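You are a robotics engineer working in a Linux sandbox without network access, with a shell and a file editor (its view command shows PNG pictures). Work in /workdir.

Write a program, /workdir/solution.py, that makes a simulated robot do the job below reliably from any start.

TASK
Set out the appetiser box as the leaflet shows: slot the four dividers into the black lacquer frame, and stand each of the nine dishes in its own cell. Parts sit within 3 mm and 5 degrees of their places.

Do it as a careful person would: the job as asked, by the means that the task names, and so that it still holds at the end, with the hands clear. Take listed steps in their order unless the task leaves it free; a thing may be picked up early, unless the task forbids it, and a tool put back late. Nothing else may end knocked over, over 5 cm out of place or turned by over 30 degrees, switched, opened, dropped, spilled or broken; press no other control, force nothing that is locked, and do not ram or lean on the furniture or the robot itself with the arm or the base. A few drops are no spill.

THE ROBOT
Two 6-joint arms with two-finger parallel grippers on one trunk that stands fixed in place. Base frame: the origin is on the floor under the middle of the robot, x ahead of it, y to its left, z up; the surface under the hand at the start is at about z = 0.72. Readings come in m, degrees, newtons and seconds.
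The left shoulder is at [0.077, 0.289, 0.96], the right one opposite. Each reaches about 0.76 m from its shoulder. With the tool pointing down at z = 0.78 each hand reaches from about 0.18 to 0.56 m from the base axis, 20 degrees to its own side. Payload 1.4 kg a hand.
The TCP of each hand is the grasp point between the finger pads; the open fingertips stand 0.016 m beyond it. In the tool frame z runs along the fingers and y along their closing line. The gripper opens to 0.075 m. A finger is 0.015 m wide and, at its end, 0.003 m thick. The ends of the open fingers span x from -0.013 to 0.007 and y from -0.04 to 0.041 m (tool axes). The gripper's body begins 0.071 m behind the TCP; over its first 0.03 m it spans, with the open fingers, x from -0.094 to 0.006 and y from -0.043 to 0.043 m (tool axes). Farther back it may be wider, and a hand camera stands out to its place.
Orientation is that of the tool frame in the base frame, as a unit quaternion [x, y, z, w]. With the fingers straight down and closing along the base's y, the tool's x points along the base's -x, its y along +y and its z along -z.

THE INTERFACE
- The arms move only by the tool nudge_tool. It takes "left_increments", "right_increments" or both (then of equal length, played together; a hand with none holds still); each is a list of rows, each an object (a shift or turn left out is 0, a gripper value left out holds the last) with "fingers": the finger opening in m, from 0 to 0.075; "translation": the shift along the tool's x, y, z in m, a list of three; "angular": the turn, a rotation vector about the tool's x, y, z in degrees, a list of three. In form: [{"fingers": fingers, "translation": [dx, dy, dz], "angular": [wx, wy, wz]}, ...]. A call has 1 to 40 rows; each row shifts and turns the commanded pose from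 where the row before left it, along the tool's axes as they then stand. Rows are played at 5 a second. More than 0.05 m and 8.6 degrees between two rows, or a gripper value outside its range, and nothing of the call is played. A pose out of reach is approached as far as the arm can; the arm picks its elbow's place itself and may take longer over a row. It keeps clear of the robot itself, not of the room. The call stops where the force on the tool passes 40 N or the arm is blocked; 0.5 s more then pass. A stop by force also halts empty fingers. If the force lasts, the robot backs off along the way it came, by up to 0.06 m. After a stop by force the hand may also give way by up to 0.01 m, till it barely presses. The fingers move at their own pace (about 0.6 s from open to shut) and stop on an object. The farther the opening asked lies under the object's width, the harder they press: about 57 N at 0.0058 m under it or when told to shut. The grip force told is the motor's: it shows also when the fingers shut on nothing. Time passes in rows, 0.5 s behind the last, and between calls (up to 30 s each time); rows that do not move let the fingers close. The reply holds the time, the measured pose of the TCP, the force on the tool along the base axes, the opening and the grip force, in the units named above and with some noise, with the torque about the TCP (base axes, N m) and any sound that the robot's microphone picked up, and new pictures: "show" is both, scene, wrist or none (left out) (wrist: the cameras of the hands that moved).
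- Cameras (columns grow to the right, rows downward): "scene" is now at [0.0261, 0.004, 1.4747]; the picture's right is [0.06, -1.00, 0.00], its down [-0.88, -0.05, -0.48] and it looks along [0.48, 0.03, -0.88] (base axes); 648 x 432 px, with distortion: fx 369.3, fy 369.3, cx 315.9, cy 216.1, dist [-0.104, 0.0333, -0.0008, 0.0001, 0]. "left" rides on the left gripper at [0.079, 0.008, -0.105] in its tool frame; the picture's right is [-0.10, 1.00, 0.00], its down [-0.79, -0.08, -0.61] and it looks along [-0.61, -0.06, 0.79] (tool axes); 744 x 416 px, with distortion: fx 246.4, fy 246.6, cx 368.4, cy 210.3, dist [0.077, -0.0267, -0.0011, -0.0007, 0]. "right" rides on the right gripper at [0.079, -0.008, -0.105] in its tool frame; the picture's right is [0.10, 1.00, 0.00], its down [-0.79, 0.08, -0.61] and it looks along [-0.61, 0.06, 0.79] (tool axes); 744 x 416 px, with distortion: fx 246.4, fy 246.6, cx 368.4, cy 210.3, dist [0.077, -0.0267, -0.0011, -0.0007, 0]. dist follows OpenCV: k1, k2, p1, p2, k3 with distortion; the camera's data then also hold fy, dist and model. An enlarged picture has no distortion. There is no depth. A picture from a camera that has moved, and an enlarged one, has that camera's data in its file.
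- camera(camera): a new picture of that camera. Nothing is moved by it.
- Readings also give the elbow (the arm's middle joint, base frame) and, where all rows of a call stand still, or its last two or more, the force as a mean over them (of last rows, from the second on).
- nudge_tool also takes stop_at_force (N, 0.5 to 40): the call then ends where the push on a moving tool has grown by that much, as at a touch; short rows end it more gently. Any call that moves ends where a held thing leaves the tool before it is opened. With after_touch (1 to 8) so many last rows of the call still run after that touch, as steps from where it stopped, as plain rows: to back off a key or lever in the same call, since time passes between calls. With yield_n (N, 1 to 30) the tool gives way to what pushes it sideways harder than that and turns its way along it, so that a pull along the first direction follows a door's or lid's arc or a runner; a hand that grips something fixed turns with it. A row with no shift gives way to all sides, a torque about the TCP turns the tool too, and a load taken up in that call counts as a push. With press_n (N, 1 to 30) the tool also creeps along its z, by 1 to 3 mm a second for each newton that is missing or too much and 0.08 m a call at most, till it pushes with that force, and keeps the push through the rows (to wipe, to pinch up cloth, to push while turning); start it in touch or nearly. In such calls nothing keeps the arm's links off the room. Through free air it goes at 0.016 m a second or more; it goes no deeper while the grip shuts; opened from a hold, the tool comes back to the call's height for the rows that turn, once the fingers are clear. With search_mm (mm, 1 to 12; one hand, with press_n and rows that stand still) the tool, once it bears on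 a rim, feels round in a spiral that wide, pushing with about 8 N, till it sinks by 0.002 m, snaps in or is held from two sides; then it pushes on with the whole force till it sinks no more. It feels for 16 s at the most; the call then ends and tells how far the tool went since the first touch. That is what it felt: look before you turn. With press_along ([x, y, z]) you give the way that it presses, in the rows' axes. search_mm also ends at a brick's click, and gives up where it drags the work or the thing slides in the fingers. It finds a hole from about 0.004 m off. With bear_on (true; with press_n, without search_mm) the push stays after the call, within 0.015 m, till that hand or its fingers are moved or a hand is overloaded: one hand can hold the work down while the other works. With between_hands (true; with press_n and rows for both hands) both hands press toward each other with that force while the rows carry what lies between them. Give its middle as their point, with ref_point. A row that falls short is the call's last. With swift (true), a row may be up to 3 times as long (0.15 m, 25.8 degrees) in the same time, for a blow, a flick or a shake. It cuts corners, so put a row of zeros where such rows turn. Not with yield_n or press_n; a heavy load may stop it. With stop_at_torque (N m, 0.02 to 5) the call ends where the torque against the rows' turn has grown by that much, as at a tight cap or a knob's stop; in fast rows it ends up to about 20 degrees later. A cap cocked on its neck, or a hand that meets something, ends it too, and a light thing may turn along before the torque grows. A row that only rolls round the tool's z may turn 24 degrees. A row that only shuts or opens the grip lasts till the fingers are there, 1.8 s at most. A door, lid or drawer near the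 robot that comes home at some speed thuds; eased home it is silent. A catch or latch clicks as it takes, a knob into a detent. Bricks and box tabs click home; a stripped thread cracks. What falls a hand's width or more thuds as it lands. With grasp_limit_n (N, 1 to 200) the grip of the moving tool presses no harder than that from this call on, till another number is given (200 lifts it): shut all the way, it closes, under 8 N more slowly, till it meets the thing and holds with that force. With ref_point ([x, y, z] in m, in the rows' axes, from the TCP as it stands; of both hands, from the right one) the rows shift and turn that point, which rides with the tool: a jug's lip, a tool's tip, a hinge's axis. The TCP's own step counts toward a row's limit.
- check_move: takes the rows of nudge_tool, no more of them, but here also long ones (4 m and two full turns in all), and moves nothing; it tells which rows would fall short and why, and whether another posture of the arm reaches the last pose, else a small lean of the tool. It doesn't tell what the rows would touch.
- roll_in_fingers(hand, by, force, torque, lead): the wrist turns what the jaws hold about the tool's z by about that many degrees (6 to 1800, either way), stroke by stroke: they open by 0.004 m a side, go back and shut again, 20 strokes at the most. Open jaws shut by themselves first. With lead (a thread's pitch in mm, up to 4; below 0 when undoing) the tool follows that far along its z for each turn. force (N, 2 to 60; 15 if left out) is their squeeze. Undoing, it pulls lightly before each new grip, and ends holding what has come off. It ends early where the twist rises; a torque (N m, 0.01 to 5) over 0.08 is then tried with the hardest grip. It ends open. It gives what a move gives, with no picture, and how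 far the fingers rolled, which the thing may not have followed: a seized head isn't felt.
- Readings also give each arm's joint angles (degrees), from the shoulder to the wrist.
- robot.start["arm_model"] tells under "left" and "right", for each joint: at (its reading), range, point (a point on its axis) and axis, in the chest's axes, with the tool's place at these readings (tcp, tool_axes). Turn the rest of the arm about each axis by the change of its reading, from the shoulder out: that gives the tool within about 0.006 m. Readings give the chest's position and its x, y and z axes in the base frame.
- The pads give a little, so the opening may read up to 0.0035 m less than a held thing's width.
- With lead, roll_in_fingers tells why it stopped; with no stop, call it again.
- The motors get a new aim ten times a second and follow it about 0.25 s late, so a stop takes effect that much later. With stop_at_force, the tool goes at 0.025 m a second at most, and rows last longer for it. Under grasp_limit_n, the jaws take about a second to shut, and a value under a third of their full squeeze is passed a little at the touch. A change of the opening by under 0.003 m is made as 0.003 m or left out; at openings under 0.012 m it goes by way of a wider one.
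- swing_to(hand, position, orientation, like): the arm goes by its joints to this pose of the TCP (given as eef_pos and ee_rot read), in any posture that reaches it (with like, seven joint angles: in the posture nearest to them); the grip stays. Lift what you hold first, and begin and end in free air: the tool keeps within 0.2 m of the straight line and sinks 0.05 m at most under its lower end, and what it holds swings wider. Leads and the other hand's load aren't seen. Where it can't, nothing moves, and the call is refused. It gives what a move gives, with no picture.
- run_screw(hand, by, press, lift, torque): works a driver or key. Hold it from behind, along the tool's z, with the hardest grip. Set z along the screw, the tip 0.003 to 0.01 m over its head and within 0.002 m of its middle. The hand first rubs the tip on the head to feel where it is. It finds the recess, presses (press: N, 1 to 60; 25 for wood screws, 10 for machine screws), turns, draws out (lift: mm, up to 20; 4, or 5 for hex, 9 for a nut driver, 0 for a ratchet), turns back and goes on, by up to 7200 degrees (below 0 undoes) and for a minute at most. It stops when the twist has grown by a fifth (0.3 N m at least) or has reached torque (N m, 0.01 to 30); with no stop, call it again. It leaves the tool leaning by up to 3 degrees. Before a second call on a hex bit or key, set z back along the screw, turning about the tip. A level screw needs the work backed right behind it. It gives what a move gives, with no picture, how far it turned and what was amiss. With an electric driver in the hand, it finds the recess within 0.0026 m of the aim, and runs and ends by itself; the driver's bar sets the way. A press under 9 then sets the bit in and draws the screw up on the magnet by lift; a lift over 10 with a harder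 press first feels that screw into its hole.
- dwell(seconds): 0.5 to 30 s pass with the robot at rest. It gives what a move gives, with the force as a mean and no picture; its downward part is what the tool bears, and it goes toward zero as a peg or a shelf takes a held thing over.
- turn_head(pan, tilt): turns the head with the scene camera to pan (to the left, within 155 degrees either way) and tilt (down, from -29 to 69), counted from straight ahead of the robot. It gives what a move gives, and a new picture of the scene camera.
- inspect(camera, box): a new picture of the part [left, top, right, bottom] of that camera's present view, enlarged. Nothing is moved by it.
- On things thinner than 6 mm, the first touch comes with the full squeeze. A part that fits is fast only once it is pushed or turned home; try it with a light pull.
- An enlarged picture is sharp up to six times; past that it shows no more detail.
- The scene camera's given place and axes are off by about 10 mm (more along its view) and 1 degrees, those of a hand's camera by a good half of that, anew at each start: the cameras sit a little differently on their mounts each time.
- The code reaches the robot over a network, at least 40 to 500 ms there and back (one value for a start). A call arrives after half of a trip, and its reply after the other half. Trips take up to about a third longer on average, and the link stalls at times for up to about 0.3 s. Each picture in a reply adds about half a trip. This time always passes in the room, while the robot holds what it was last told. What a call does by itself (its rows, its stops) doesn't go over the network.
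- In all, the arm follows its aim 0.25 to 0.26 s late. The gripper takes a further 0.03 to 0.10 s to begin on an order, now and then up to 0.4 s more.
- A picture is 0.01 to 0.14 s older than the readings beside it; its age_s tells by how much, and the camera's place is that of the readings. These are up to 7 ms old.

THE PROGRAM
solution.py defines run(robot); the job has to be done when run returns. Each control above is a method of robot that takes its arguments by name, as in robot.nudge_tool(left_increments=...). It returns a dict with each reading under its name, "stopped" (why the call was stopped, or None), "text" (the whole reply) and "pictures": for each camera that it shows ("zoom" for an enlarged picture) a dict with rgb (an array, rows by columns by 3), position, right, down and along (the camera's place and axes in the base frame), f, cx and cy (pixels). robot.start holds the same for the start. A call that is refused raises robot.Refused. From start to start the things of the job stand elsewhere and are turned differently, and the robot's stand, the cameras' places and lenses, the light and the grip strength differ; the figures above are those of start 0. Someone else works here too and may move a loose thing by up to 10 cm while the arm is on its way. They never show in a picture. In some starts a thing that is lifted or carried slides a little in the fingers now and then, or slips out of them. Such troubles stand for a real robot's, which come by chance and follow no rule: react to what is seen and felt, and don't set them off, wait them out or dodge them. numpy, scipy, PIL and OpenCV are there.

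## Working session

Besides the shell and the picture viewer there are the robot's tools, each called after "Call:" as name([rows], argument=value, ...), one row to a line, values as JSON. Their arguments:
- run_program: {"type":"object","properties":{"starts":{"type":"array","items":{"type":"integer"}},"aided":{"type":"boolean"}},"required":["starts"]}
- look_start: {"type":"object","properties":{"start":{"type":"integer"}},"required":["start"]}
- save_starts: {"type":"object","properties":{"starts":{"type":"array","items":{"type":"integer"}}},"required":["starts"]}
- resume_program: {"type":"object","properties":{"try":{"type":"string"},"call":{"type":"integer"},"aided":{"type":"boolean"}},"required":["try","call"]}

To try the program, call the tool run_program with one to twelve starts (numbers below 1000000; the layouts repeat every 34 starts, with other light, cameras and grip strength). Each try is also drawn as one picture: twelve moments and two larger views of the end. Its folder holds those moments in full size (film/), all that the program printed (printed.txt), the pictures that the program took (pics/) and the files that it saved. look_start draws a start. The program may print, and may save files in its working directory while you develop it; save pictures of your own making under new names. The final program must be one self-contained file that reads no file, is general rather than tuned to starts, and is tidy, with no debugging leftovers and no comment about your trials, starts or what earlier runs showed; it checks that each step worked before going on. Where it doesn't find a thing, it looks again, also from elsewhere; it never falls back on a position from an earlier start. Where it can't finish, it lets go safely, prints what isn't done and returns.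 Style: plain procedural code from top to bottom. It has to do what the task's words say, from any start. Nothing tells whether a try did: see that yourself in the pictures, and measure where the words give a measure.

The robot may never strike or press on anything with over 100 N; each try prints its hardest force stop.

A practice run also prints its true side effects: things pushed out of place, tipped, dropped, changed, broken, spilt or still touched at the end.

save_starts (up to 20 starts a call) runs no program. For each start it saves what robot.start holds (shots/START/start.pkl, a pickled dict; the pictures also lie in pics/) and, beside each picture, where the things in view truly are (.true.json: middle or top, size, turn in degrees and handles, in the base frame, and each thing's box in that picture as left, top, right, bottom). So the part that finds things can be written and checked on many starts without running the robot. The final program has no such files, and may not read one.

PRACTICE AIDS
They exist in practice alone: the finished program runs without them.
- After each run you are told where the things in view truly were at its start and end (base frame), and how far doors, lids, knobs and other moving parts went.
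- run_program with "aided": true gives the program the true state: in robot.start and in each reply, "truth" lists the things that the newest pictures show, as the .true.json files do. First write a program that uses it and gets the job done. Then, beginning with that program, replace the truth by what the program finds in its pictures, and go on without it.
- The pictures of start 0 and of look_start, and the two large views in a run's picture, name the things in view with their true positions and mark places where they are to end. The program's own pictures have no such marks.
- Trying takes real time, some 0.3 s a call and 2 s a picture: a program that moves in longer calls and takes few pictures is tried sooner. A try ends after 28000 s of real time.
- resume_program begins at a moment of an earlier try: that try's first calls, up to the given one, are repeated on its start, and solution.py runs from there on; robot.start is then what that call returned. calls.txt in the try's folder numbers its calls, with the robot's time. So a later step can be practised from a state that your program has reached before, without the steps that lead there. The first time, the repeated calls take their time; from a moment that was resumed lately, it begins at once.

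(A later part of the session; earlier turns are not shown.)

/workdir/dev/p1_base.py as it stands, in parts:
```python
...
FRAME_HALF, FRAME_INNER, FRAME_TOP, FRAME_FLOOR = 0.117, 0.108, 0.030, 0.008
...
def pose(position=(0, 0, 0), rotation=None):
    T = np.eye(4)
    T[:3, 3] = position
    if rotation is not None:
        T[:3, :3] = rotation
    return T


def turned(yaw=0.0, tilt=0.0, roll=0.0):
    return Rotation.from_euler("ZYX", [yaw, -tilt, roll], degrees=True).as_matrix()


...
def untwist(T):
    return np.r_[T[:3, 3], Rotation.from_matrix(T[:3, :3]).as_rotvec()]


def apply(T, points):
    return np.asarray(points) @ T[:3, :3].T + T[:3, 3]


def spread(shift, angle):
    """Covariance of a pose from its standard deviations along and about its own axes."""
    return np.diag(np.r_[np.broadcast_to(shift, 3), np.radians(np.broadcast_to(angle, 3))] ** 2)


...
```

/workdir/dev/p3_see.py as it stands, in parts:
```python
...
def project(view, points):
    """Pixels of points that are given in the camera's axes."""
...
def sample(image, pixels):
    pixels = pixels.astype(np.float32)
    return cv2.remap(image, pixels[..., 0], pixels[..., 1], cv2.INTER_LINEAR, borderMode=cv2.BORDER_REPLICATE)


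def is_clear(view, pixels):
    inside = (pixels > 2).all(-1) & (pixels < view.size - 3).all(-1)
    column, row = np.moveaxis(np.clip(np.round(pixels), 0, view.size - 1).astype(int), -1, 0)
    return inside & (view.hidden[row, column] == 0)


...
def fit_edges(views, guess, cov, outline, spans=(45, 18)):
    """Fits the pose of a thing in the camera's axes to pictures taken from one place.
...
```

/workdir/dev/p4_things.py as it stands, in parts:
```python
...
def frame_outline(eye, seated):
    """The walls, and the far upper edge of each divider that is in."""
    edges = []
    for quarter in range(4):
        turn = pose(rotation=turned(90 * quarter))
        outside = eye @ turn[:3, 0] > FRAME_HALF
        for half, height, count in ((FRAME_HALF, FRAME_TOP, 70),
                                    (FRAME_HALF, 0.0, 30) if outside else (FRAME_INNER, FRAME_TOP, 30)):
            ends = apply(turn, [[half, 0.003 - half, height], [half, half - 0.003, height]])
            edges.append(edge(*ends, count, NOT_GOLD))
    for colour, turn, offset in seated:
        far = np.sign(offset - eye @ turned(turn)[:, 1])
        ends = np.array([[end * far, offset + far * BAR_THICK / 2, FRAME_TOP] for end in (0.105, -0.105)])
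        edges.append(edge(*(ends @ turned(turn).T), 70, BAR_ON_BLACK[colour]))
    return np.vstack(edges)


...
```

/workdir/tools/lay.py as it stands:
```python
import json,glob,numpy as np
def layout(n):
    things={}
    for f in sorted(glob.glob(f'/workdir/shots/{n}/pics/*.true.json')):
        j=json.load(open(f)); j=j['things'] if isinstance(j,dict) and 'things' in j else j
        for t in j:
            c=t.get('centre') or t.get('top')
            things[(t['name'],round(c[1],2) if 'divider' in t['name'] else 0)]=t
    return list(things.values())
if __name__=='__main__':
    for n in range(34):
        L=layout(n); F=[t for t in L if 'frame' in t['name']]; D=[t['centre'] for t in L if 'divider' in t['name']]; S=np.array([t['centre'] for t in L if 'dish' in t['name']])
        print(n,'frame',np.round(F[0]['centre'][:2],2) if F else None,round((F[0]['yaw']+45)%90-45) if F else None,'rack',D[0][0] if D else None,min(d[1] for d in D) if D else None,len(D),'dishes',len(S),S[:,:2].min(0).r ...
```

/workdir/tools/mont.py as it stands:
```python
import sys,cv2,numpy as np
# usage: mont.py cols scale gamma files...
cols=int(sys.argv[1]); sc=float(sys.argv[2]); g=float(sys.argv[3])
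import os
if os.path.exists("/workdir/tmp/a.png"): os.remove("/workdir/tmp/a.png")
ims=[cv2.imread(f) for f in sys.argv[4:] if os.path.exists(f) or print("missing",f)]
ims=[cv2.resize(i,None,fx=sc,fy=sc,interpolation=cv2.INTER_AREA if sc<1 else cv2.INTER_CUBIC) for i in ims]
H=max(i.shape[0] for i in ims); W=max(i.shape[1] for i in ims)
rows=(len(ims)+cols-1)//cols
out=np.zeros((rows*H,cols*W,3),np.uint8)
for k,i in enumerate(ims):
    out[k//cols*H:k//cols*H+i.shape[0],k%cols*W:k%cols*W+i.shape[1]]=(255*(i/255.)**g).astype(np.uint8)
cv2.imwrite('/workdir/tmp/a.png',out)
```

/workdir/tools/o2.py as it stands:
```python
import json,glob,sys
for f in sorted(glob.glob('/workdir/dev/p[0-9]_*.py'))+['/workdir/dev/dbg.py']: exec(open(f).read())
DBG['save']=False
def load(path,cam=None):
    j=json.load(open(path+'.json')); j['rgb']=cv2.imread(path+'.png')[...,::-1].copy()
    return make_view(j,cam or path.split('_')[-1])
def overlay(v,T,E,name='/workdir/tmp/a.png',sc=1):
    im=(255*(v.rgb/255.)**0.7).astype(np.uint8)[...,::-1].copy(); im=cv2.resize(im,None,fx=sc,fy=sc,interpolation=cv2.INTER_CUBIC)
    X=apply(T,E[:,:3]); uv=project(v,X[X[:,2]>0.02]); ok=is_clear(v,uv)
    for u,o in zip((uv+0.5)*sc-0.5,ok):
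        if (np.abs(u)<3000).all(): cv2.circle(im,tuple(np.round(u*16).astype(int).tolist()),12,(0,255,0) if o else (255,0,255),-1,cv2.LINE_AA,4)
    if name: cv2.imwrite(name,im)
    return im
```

View /workdir/start0/pics/000_scene.png

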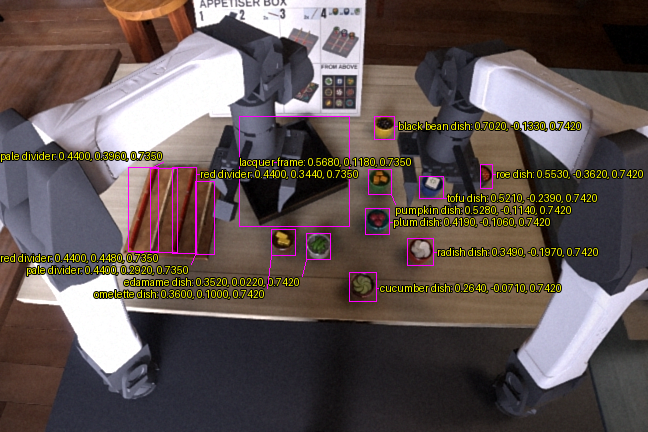

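```bash
cd /workdir && python3 tools/mont.py 2 1 1 runs/019_start42/d122_held_bar_r0.jpg runs/019_start42/d123_held_bar_l0.jpg runs/019_start42/d126_held_bar_r0.jpg runs/019_start42/d129_held_bar_r0.jpg runs/019_start42/d127_frame_l0.jpg runs/019_start42/d141_held_bar_r0.jpg
```

```text
(no output)
```

View /workdir/tmp/a.png

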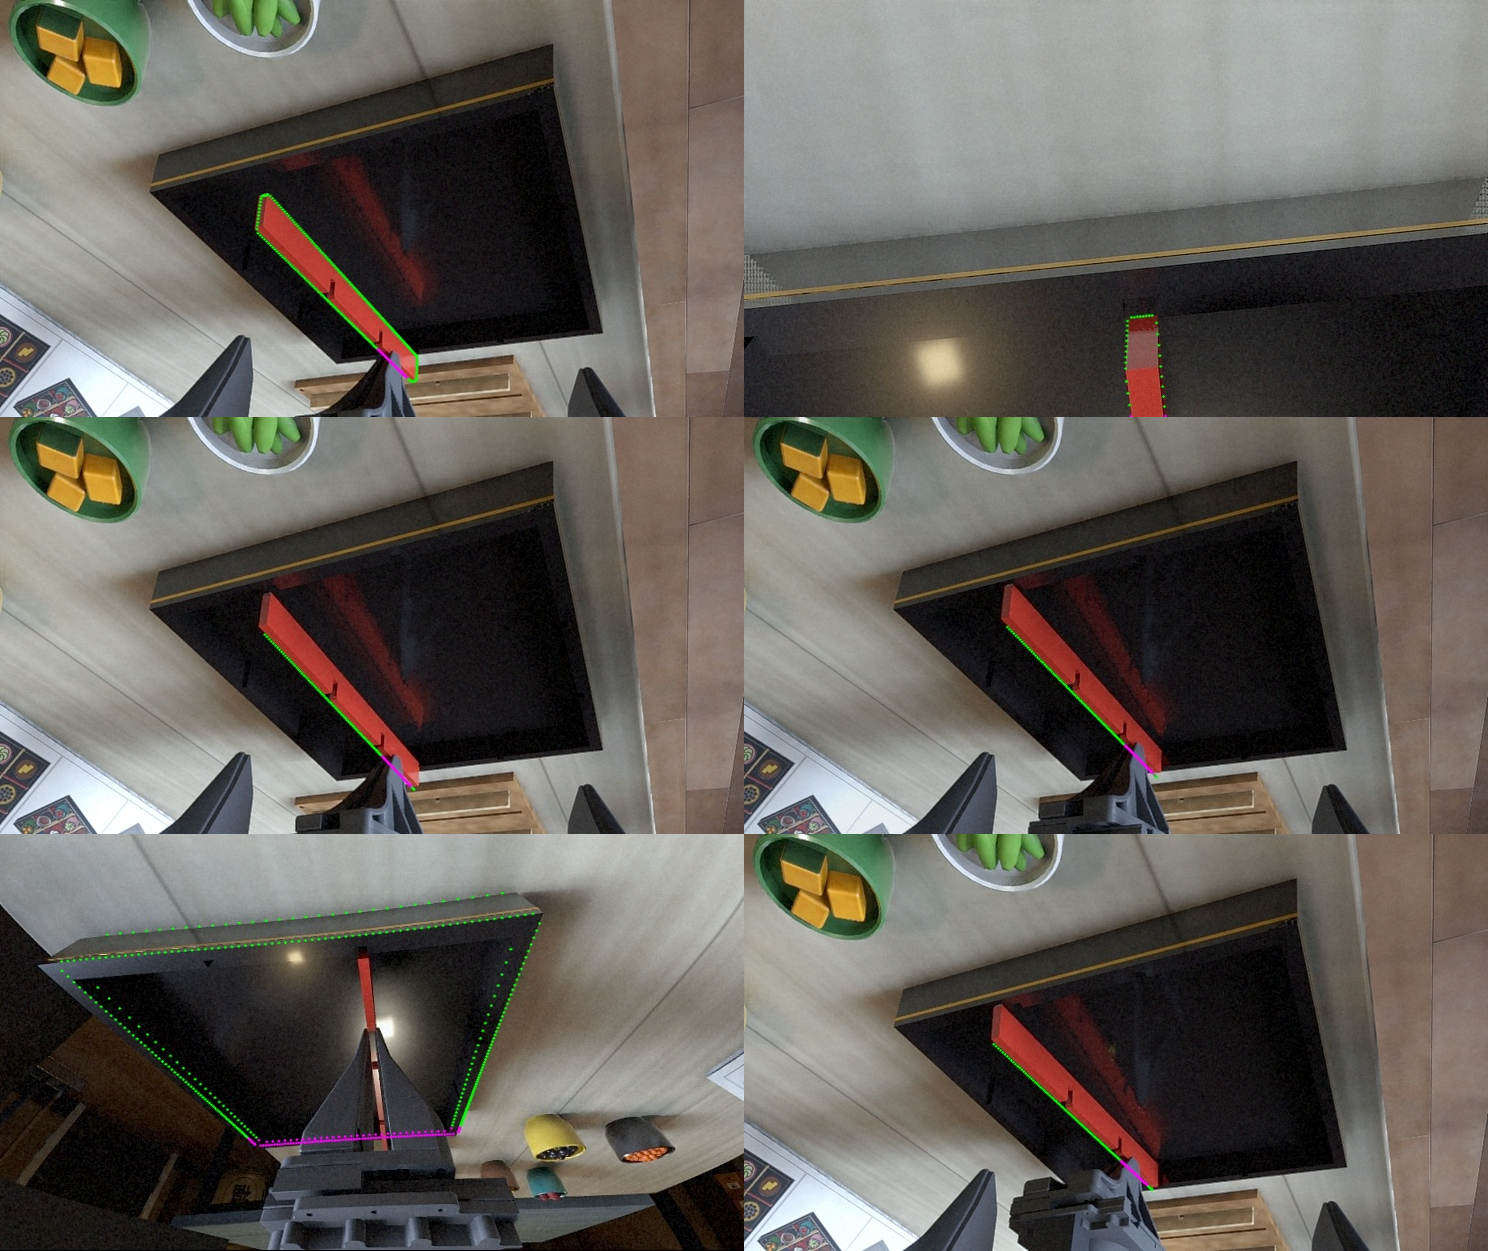

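```bash
cd /workdir && grep -h -A6 "drag " runs/019_start*/printed.txt | cut -c1-220; ls runs/019_start42 | grep -v '^[df][0-9]'; cat tools/summ.py; python3 tools/lay.py | head -40
```

```text
   drag left 17 [-0.1125  0.      0.03  ] [-90.  -0.   0.] [0.5602 0.1251 0.5162] [0.4951 0.0575 0.2581] [ 0.43 -0.01  0.  ]
   [24] frame_l found=215 share=0.91 surprise=2.1
   [25] frame_l found=129 share=0.94 surprise=1.0
   [26] frame_l found=172 share=0.79 surprise=1.1
   dragged [ 0.4405 -0.0042  0.0096]
   [27] frame_s found=309 share=0.77 surprise=0.6
== bar ('red', -90, 0.03667)
--
   drag left 17 [-0.1125  0.      0.03  ] [-90.  24.   0.] [ 0.6226  0.019  -0.1124] [ 0.5263 -0.0055 -0.0562] [ 0.43 -0.03  0.  ]
   [17] frame_l found=204 share=0.88 surprise=4.0
   [18] frame_l found=163 share=0.88 surprise=0.6
   [19] frame_l found=157 share=0.73 surprise=1.5
   dragged [ 0.4452 -0.0266  0.0069]
   [20] frame_s found=310 share=0.78 surprise=2.0
== bar ('red', -90, 0.03667)
--
   drag left 17 [0.     0.1125 0.03  ] [ 0. 12.  0.] [ 0.4951  0.1254 -0.3487] [ 0.4625  0.0477 -0.1743] [ 0.43 -0.03  0.  ]
   [17] frame_l found=200 share=0.93 surprise=0.5
   [18] frame_l found=171 share=0.97 surprise=0.1
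   [19] frame_l found=184 share=0.95 surprise=1.2
   dragged [ 0.4453 -0.0135  0.0076]
   [20] frame_s found=341 share=0.85 surprise=1.1
== frame [ 0.446  -0.0127  0.011 ] []
   drag left 17 [0.     0.1125 0.03  ] [ 0. -0.  0.] [ 0.446  -0.0127  0.011 ] [ 0.438  -0.0214  0.0055] [ 0.43 -0.03  0.  ]
   [21] frame_l found=196 share=0.96 surprise=0.8
   [22] frame_l found=138 share=0.94 surprise=0.2
   [23] frame_l found=198 share=0.96 surprise=0.8
   dragged [ 0.4416 -0.0213  0.0145]
   [24] frame_s found=347 share=0.87 surprise=0.4
== bar ('red', -90, 0.03667)
calls.txt
film
film.png
pics
printed.txt
solution.py
import json,glob,pickle
for s in range(38):
    T={}
    for c in ['scene','left','right']:
        try: j=json.load(open(f'shots/{s}/pics/000_{c}.true.json'))
        except Exception as e: continue
        for t in j['things']:
            T[(t['name'],tuple(t['centre']))]=t
    print('---',s,len(T))
    for k,t in T.items():
        if 'dish' not in k[0]: print('  ',k[0],t['centre'],t['size'],t['yaw'])
    print('  ',' '.join(f"{k[0][:4]}({k[1][0]:.2f},{k[1][1]:.2f})" for k,t in T.items() if 'dish' in k[0]), set(tuple(t['size']) for k,t in T.items() if 'dish' in k[0]))
0 frame [0.57 0.12] 29 rack 0.44 0.292 4 dishes 9 [ 0.26 -0.36] [0.7 0.1]
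1 frame [0.52 0.09] 2 rack 0.44 0.242 4 dishes 9 [ 0.26 -0.46] [0.66 0.12]
2 frame [ 0.45 -0.03] 4 rack 0.39 0.142 4 dishes 9 [ 0.23 -0.5 ] [ 0.61 -0.15]
3 frame [0.36 0.02] -15 rack 0.39 0.192 4 dishes 9 [ 0.28 -0.48] [ 0.68 -0.08]
4 frame [ 0.55 -0.08] 2 rack 0.44 0.142 4 dishes 9 [ 0.26 -0.54] [0.63 0.03]
5 frame [0.62 0.12] -8 rack 0.49 0.292 4 dishes 9 [ 0.34 -0.36] [0.63 0.13]
6 frame [ 0.57 -0.  ] 9 rack 0.44 0.192 4 dishes 9 [ 0.26 -0.46] [ 0.7  -0.02]
7 frame [0.57 0.  ] -5 rack 0.44 0.192 4 dishes 9 [ 0.28 -0.46] [0.66 0.01]
8 frame [0.62 0.02] -7 rack 0.54 0.192 4 dishes 9 [ 0.36 -0.43] [ 0.78 -0.05]
9 frame [ 0.44 -0.04] -15 rack 0.49 0.142 4 dishes 9 [ 0.31 -0.49] [ 0.66 -0.16]
10 frame [0.49 0.02] -8 rack 0.39 0.192 4 dishes 9 [ 0.22 -0.4 ] [0.54 0.06]
11 frame [0.52 0.15] -2 rack 0.44 0.292 4 dishes 9 [ 0.28 -0.35] [0.64 0.04]
12 frame [ 0.54 -0.02] 36 rack 0.44 0.192 4 dishes 9 [ 0.26 -0.44] [ 0.62 -0.02]
13 frame [0.56 0.12] -7 rack 0.54 0.292 4 dishes 9 [ 0.38 -0.4 ] [ 0.73 -0.07]
14 frame [0.47 0.08] -2 rack 0.39 0.242 4 dishes 9 [ 0.23 -0.4 ] [ 0.66 -0.04]
15 frame [0.52 0.12] -9 rack 0.44 0.292 4 dishes 9 [ 0.29 -0.34] [0.67 0.12]
16 frame [0.55 0.12] -15 rack 0.49 0.292 4 dishes 9 [ 0.32 -0.34] [0.68 0.08]
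17 frame [0.48 0.05] 2 rack 0.39 0.242 4 dishes 9 [ 0.24 -0.32] [0.62 0.1 ]
18 frame [ 0.55 -0.02] -4 rack 0.44 0.142 4 dishes 9 [ 0.26 -0.48] [0.6  0.04]
19 frame [0.5  0.12] -21 rack 0.54 0.292 4 dishes 9 [ 0.38 -0.4 ] [ 0.73 -0.04]
20 frame [0.55 0.05] 27 rack 0.44 0.242 4 dishes 9 [ 0.26 -0.41] [0.62 0.1 ]
21 frame [ 0.52 -0.03] 3 rack 0.44 0.142 4 dishes 9 [ 0.29 -0.49] [ 0.74 -0.05]
22 frame [ 0.47 -0.03] 4 rack 0.44 0.142 4 dishes 9 [ 0.28 -0.54] [ 0.66 -0.17]
23 frame [ 0.53 -0.09] 2 rack 0.44 0.192 4 dishes 9 [ 0.25 -0.47] [ 0.6  -0.08]
24 frame [ 0.67 -0.02] 0 rack 0.54 0.192 4 dishes 9 [ 0.4  -0.44] [0.73 0.02]
25 frame [0.62 0.12] 2 rack 0.49 0.342 4 dishes 9 [ 0.31 -0.32] [0.74 0.25]
26 frame [0.56 0.09] -3 rack 0.44 0.292 4 dishes 9 [ 0.26 -0.35] [ 0.6  -0.09]
27 frame [0.64 0.04] -6 rack 0.54 0.242 4 dishes 9 [ 0.4  -0.43] [0.72 0.15]
28 frame [0.54 0.02] 13 rack 0.44 0.192 4 dishes 9 [ 0.26 -0.41] [ 0.62 -0.06]
29 frame [0.54 0.1 ] -16 rack 0.44 0.292 4 dishes 9 [ 0.27 -0.33] [0.62 0.12]
30 frame [ 0.6  -0.03] 28 rack 0.49 0.192 4 dishes 9 [ 0.32 -0.46] [0.71 0.11]
31 frame [0.43 0.11] 6 rack 0.39 0.292 4 dishes 9 [ 0.23 -0.36] [ 0.56 -0.04]
32 frame [0.58 0.07] -2 rack 0.49 0.242 4 dishes 9 [ 0.33 -0.41] [0.66 0.16]
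33 frame [0.53 0.07] 3 rack 0.44 0.242 4 dishes 9 [ 0.27 -0.37] [0.62 0.18]
```

```bash
cd /workdir && cut -c1-160 runs/019_start59/printed.txt | head -50; python3 tools/mont.py 2 1 1 $(ls runs/019_start59/d*standing*.jpg | head -4)
```

```text
left fingers True
right fingers True
   [1] frame_s found=323 share=0.81 surprise=2.4
   [2] frame_l found=187 share=0.63 surprise=0.5
   [3] frame_l found=101 share=0.84 surprise=2.3
   [4] frame_l found=46 share=0.70 surprise=0.3
   [5] frame_r found=182 share=0.72 surprise=3.9
   [6] frame_r found=92 share=0.46 surprise=5.3
   [7] frame_r found=111 share=0.62 surprise=3.8
   [8] frame_s found=322 share=0.81 surprise=3.4
== frame [0.6141 0.1206 0.0444] ['black bean', 'omelette', 'cucumber']
   [9] standing_dish_r found=39 share=0.33 surprise=2.1
TROUBLE the rim of the black bean dish can't be made out
   [10] frame_s found=322 share=0.81 surprise=1.1
== frame [0.6143 0.1204 0.0422] ['black bean', 'omelette', 'cucumber']
   [11] standing_dish_r found=39 share=0.33 surprise=2.1
TROUBLE the rim of the black bean dish can't be made out
   [12] frame_s found=324 share=0.81 surprise=0.7
== frame [0.6144 0.1204 0.0414] ['black bean', 'omelette', 'cucumber']
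   [13] standing_dish_r found=42 share=0.35 surprise=1.6
TROUBLE the rim of the black bean dish can't be made out
   [14] frame_s found=321 share=0.81 surprise=0.6
== frame [0.6144 0.1203 0.0409] ['black bean', 'omelette', 'cucumber']
   [15] standing_dish_r found=36 share=0.30 surprise=1.5
TROUBLE the rim of the black bean dish can't be made out
   [16] frame_s found=321 share=0.80 surprise=0.5
== frame [0.6144 0.1203 0.0407] ['black bean', 'omelette', 'cucumber']
   [17] standing_dish_r found=36 share=0.30 surprise=0.6
TROUBLE the rim of the black bean dish can't be made out
                                                                                                                                                                
```

View /workdir/tmp/a.png

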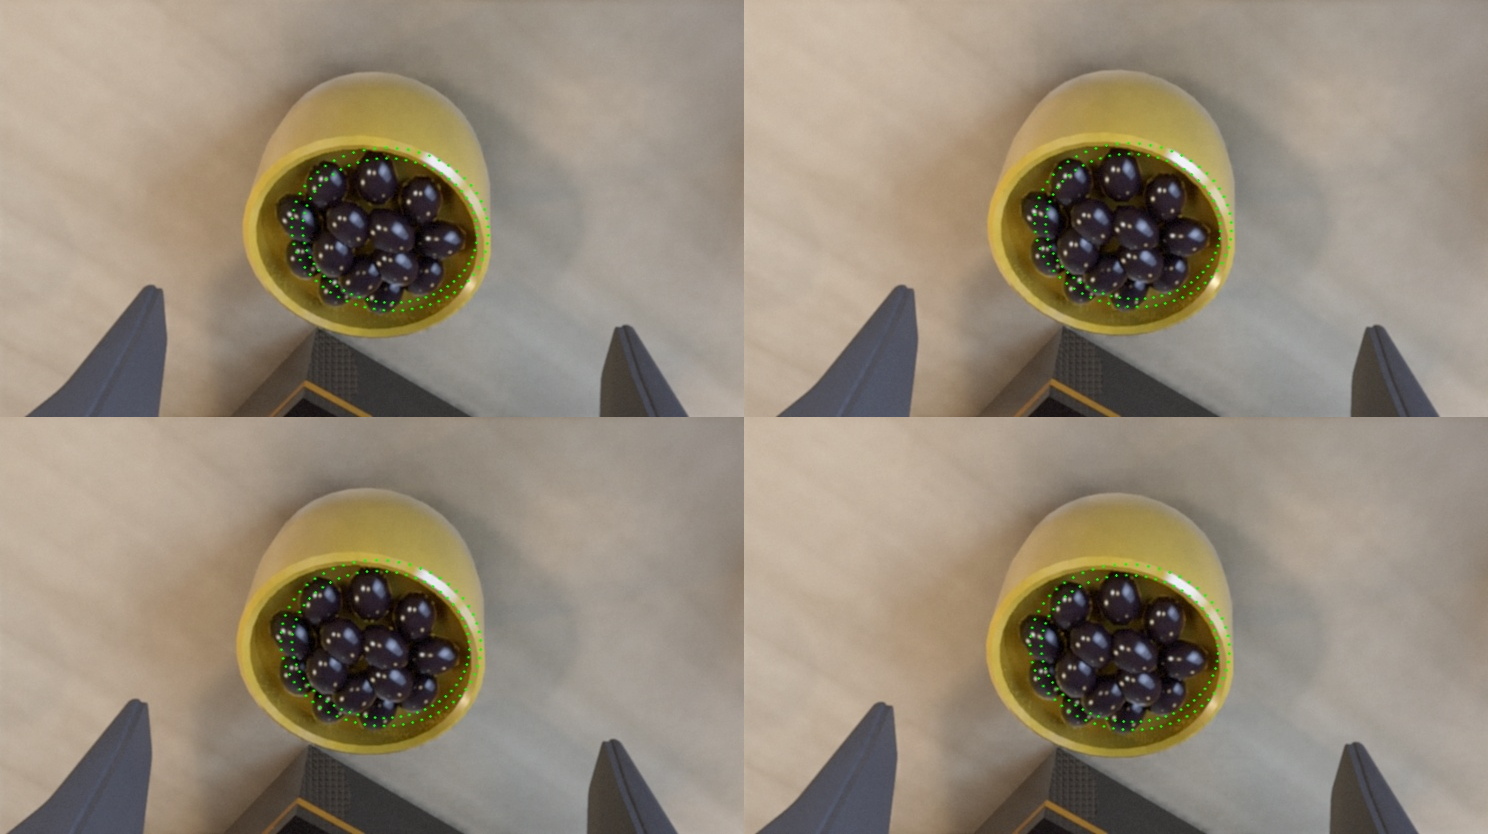

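```bash
cd /workdir && python3 tools/mont.py 2 1 1 $(ls runs/019_start59/d00[2-7]*.jpg)
```

```text
(no output)
```

View /workdir/tmp/a.png

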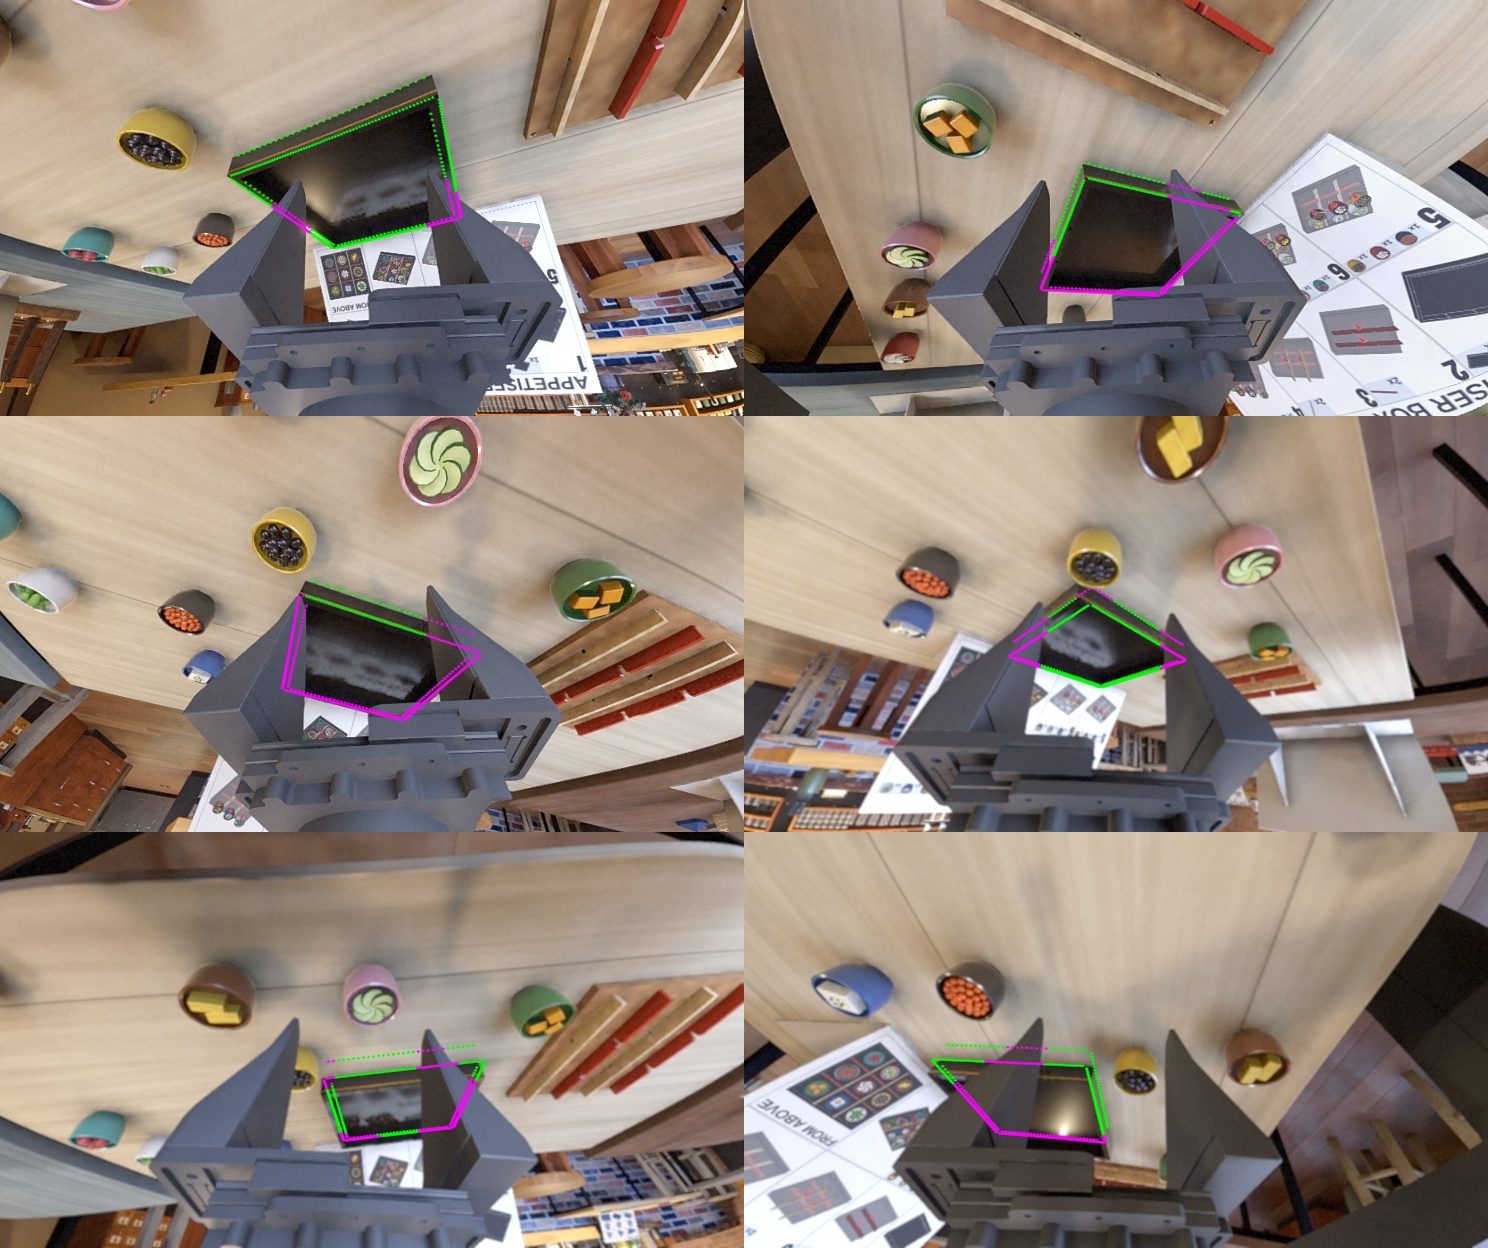

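```bash
cd /workdir && cat > tools/refit.py <<'EOF'
exec(open('/workdir/tools/o2.py').read())
def loadfit(f):
    d=pickle.load(open(f,'rb')); vs=[]
    for v in d['views']:
        v=dict(v); v['rgb']=cv2.imdecode(v['rgb'],-1); v['hidden']=cv2.imdecode(v['hidden'],-1)
        v['tone']=cv2.GaussianBlur(np.sqrt(v['rgb'].astype(np.float32)+4),(0,0),0.7); vs.append(SimpleNamespace(**v))
    d['views']=vs; d['fit']=SimpleNamespace(**d['fit']); return SimpleNamespace(**d)
EOF
python3 - <<'EOF'
import re
p='/workdir/dev/p4_things.py'; s=open(p).read()
s=s.replace('''        for half, height, count in ((FRAME_HALF, FRAME_TOP, 70),
                                    (FRAME_HALF, 0.0, 30) if outside else (FRAME_INNER, FRAME_TOP, 30)):''','''        silhouette = (FRAME_HALF, 0.0 if outside else FRAME_TOP, 70)
        for half, height, count in (silhouette, (FRAME_HALF if outside else FRAME_INNER, FRAME_TOP, 35)):''')
open(p,'w').write(s)
EOF
cat > tmp/t1.py <<'EOF'
exec(open('/workdir/tools/refit.py').read())
fs=sorted(glob.glob('/workdir/runs/019_start*/f00[1-7]_frame*.pkl'))+sorted(glob.glob('/workdir/runs/019_start42/f0[2-5]*_frame*.pkl'))[::3]
ims=[]
for f in fs:
    d=loadfit(f)
    fit=fit_edges(d.views,d.guess,2*d.expected,lambda e:frame_outline(e,[]),d.spans)
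    e=(inv(fit.pose)-inv(d.fit.pose))[:3,3]*1000
    miss=untwist(inv(d.guess)@fit.pose); sur=np.sqrt(miss@inv(d.expected+inv(fit.weight+inv(spread(1.0,90))))@miss)
    print(f[-28:],d.fit.found,round(d.fit.share,2),'->',fit.found,round(fit.share,2),e.round(1),round(sur,1))
    if 'start59' in f and '_r' in f: ims.append(overlay(d.views[0],fit.pose,frame_outline(inv(fit.pose)[:3,3],[]),None,2)[200:700,400:1100])
cv2.imwrite('/workdir/tmp/a.png',np.hstack(ims))
EOF
python3 tmp/t1.py
```

```text
019_start34/f001_frame_s.pkl 326 0.81 -> 340 0.81 [ 0.4 -0.5  1.8] 1.3
019_start34/f002_frame_l.pkl 277 0.83 -> 233 0.66 [ 2.9 16.9  8.8] 2.1
019_start34/f003_frame_l.pkl 82 0.59 -> 111 0.74 [ 0.1 -0.   0. ] 4.5
019_start34/f004_frame_l.pkl 152 0.79 -> 176 0.84 [-0.2 -0.3 -0. ] 3.0
019_start34/f005_frame_r.pkl 130 0.53 -> 172 0.65 [-0.1 -0.1  0.1] 1.1
019_start34/f006_frame_r.pkl 156 0.67 -> 152 0.64 [-6.3 -2.5 -1.8] 1.3
019_start34/f007_frame_r.pkl 164 0.63 -> 187 0.65 [-3.3 -0.4 -1.1] 2.0
019_start42/f001_frame_s.pkl 311 0.78 -> 315 0.75 [-2.   0.  -1.1] 0.9
019_start42/f002_frame_l.pkl 168 0.75 -> 187 0.77 [ 1.1  2.9 -1.7] 1.9
019_start42/f003_frame_l.pkl 131 0.82 -> 151 0.85 [ 0.3  5.2 -4.8] 1.5
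019_start42/f004_frame_l.pkl 102 0.96 -> 109 0.87 [-7.4 -0.4  2. ] 1.6
019_start42/f005_frame_r.pkl 169 0.67 -> 222 0.74 [-2.6  1.4 -2.4] 3.2
019_start42/f006_frame_r.pkl 95 0.74 -> 100 0.76 [-2.8 -0.   1.2] 0.7
019_start42/f007_frame_r.pkl 115 0.68 -> 133 0.71 [-5.7 -4.7  3.6] 2.4
019_start53/f001_frame_s.pkl 318 0.8 -> 313 0.75 [ 26.9 -37.   11.5] 2.6
019_start53/f002_frame_l.pkl 254 0.84 -> 262 0.87 [ 0.4 -0.5  0. ] 1.1
019_start53/f003_frame_l.pkl 255 0.87 -> 271 0.87 [0.2 0.7 0.5] 0.5
019_start53/f004_frame_l.pkl 280 0.95 -> 292 0.94 [0.2 0.  0.7] 0.8
019_start53/f005_frame_r.pkl 172 0.61 -> 212 0.7 [-1.7  0.4  0.5] 0.8
019_start53/f006_frame_r.pkl 114 0.9 -> 122 0.89 [-2.   2.7 -6.4] 0.6
019_start53/f007_frame_r.pkl 73 0.68 -> 76 0.67 [ 0.2 -3.2  0.6] 1.1
019_start59/f001_frame_s.pkl 323 0.81 -> 328 0.78 [-2.2 -0.2 -1.8] 2.2
019_start59/f002_frame_l.pkl 187 0.63 -> 231 0.74 [ 0.   0.1 -0.1] 0.5
019_start59/f003_frame_l.pkl 101 0.84 -> 127 0.83 [-9.8  4.3 -1.7] 1.8
019_start59/f004_frame_l.pkl 46 0.7 -> 61 0.86 [-2.   0.7  1.6] 0.9
019_start59/f005_frame_r.pkl 182 0.72 -> 183 0.71 [-3.8  3.1  2.8] 3.7
019_start59/f006_frame_r.pkl 92 0.46 -> 69 0.51 [ -8.5 -17.9  -6.3] 1.8
019_start59/f007_frame_r.pkl 111 0.62 -> 113 0.74 [ 11.1  -8.6 -17.3] 3.0
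019_start42/f020_frame_s.pkl 310 0.78 -> 315 0.75 [-0.  -0.1  0.1] 2.1
019_start42/f025_frame_r.pkl 297 0.75 -> 267 0.64 [ 1.2 -3.1 -0.1] 2.7
019_start42/f032_frame_l.pkl 281 0.74 -> 289 0.72 [ 0.1 -0.5 -0.5] 0.6
019_start42/f037_frame_r.pkl 292 0.76 -> 259 0.64 [ 1.1 -2.4 -0.5] 2.9
019_start42/f043_frame_l.pkl 198 0.68 -> 213 0.7 [-0.1 -0.   0.1] 1.1
019_start42/f047_frame_r.pkl 280 0.73 -> 249 0.62 [ 0.9 -2.3 -0.5] 2.8
019_start42/f052_frame_l.pkl 168 0.69 -> 179 0.7 [-0.  0. -0.] 0.5
019_start42/f056_frame_r.pkl 264 0.73 -> 233 0.61 [ 0.7 -2.2 -0.9] 2.7
```

View /workdir/tmp/a.png

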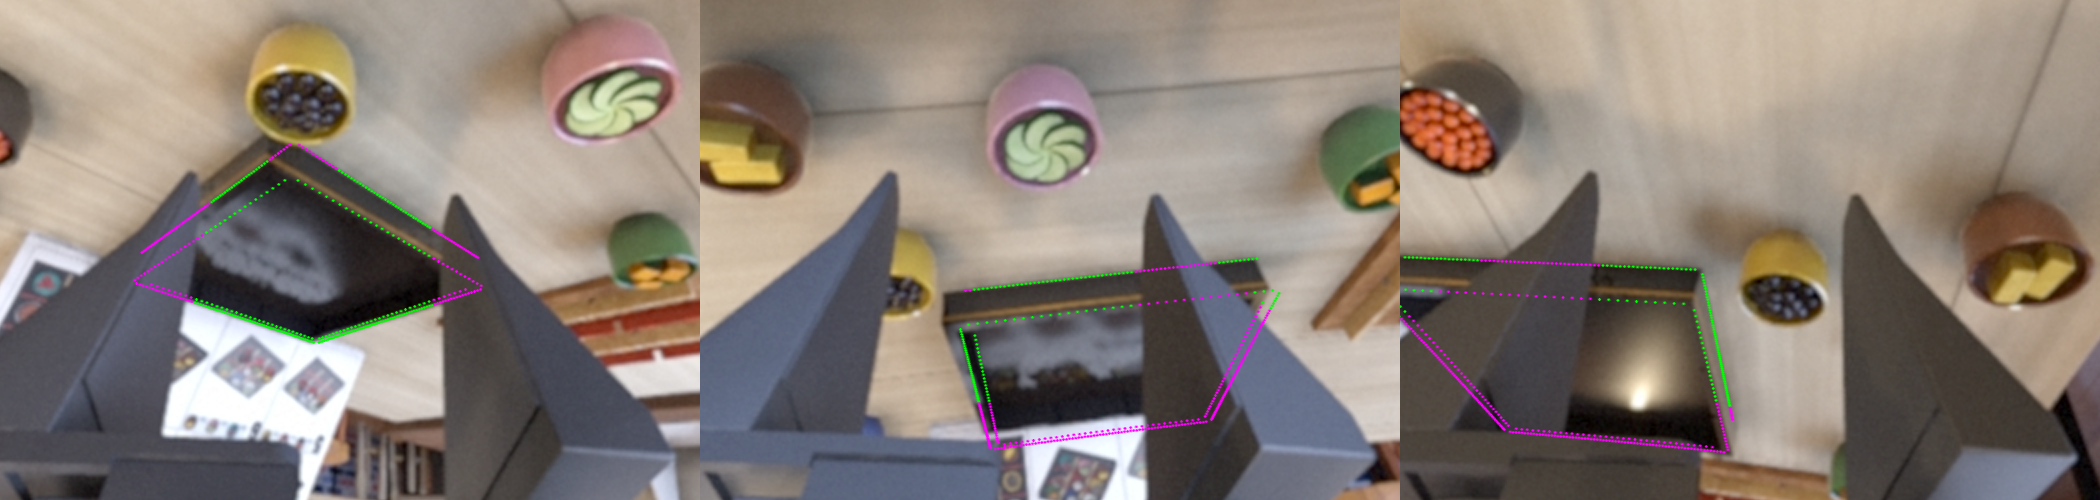

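```bash
cd /workdir && cat > tmp/t2.py <<'EOF'
exec(open('/workdir/tools/refit.py').read())
fs=sorted(glob.glob('/workdir/runs/019_start*/f0[2-9]*_frame_[lr].pkl'))[::6]
hs=np.arange(-0.004,0.036,0.0001); rows=[]
for f in fs:
    d=loadfit(f); eye=inv(d.fit.pose)[:3,3]
    v=d.views[-1]
    for q in range(4):
        turn=pose(rotation=turned(90*q))
        if eye@turn[:3,0]<FRAME_HALF+0.04: continue
        P=np.stack(np.broadcast_arrays(FRAME_HALF,np.linspace(-0.09,0.09,200)[None],hs[:,None]),-1)
        px=project(v,apply(d.fit.pose@turn,P)); ok=is_clear(v,px).all(0)
        if ok.sum()<20: continue
        prof=np.median(sample(np.float32(v.rgb),px)[:,ok],1); g=np.sqrt(prof[:,0]+4)-np.sqrt(prof[:,2]+4)
        k=100+g[100:].argmax(); half=(g[k]+np.median(g[80:200]))/2; idx=np.where(g[100:]>half)[0]+100
        b=np.sqrt(prof.mean(1)+4); db=np.gradient(b)
        mpp=0.04/norm(px[0,ok][0]-px[-1,ok][0])*1000
        print(f[-28:],q,'elev',round(np.degrees(np.arctan2(eye[2],eye@turn[:3,0]-FRAME_HALF))),'mm/px',round(mpp,2),'gold',(hs[idx[[0,-1]]]*1000).round(1),'amp',round(g[k]-np.median(g[80:200]),1),'bottom',round(hs[db[:90].argmin()]*1000,1))
        rows.append(np.tile(prof[None],(24,1,1)))
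cv2.imwrite('/workdir/tmp/a.png',cv2.resize((255*(np.vstack(rows)/255)**0.6).astype(np.uint8)[...,::-1],None,fx=2,fy=1))
EOF
python3 tmp/t2.py
```

```text
019_start34/f047_frame_l.pkl 1 elev 75 mm/px 0.41 gold [23.2 25.8] amp 3.6 bottom 2.0
019_start42/f029_frame_r.pkl 3 elev 52 mm/px 0.64 gold [23.  26.4] amp 3.9 bottom 2.0
019_start42/f041_frame_r.pkl 3 elev 52 mm/px 0.64 gold [22.9 26.4] amp 3.8 bottom 2.0
019_start42/f050_frame_r.pkl 3 elev 52 mm/px 0.64 gold [23.  26.4] amp 4.0 bottom 2.0
019_start42/f059_frame_r.pkl 3 elev 52 mm/px 0.64 gold [23.  26.4] amp 3.7 bottom 2.1
019_start42/f071_frame_r.pkl 3 elev 52 mm/px 0.64 gold [23.  26.4] amp 4.0 bottom 2.1
019_start42/f082_frame_r.pkl 3 elev 52 mm/px 0.64 gold [23.  26.5] amp 3.9 bottom 2.1
019_start42/f092_frame_r.pkl 3 elev 52 mm/px 0.64 gold [23.  26.4] amp 3.8 bottom 2.1
019_start53/f033_frame_r.pkl 2 elev 81 mm/px 0.88 gold [16.9 23.6] amp 0.3 bottom -3.2
019_start53/f033_frame_r.pkl 3 elev 53 mm/px 0.64 gold [22.6 26.1] amp 3.5 bottom 1.6
019_start53/f045_frame_r.pkl 2 elev 81 mm/px 0.88 gold [17.3 23.6] amp 0.3 bottom -2.3
019_start53/f045_frame_r.pkl 3 elev 53 mm/px 0.65 gold [22.7 26.2] amp 3.3 bottom 1.8
019_start53/f055_frame_r.pkl 2 elev 81 mm/px 0.88 gold [17.4 24.4] amp 0.3 bottom -0.3
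019_start53/f055_frame_r.pkl 3 elev 53 mm/px 0.65 gold [22.7 26.3] amp 3.3 bottom 1.9
019_start53/f064_frame_r.pkl 2 elev 81 mm/px 0.88 gold [17.6 24.3] amp 0.3 bottom 1.3
019_start53/f064_frame_r.pkl 3 elev 53 mm/px 0.65 gold [22.7 26.3] amp 3.5 bottom 1.9
019_start53/f076_frame_r.pkl 2 elev 81 mm/px 0.88 gold [18.  24.4] amp 0.3 bottom -0.0
019_start53/f076_frame_r.pkl 3 elev 53 mm/px 0.65 gold [22.8 26.3] amp 3.5 bottom 1.9
019_start53/f086_frame_r.pkl 2 elev 81 mm/px 0.88 gold [17.4 24.2] amp 0.2 bottom -1.7
019_start53/f086_frame_r.pkl 3 elev 53 mm/px 0.65 gold [22.7 26.3] amp 3.5 bottom 1.9
019_start53/f095_frame_r.pkl 2 elev 81 mm/px 0.88 gold [18.2 24.3] amp 0.3 bottom -0.3
019_start53/f095_frame_r.pkl 3 elev 53 mm/px 0.65 gold [22.7 26.2] amp 3.3 bottom 1.9
```

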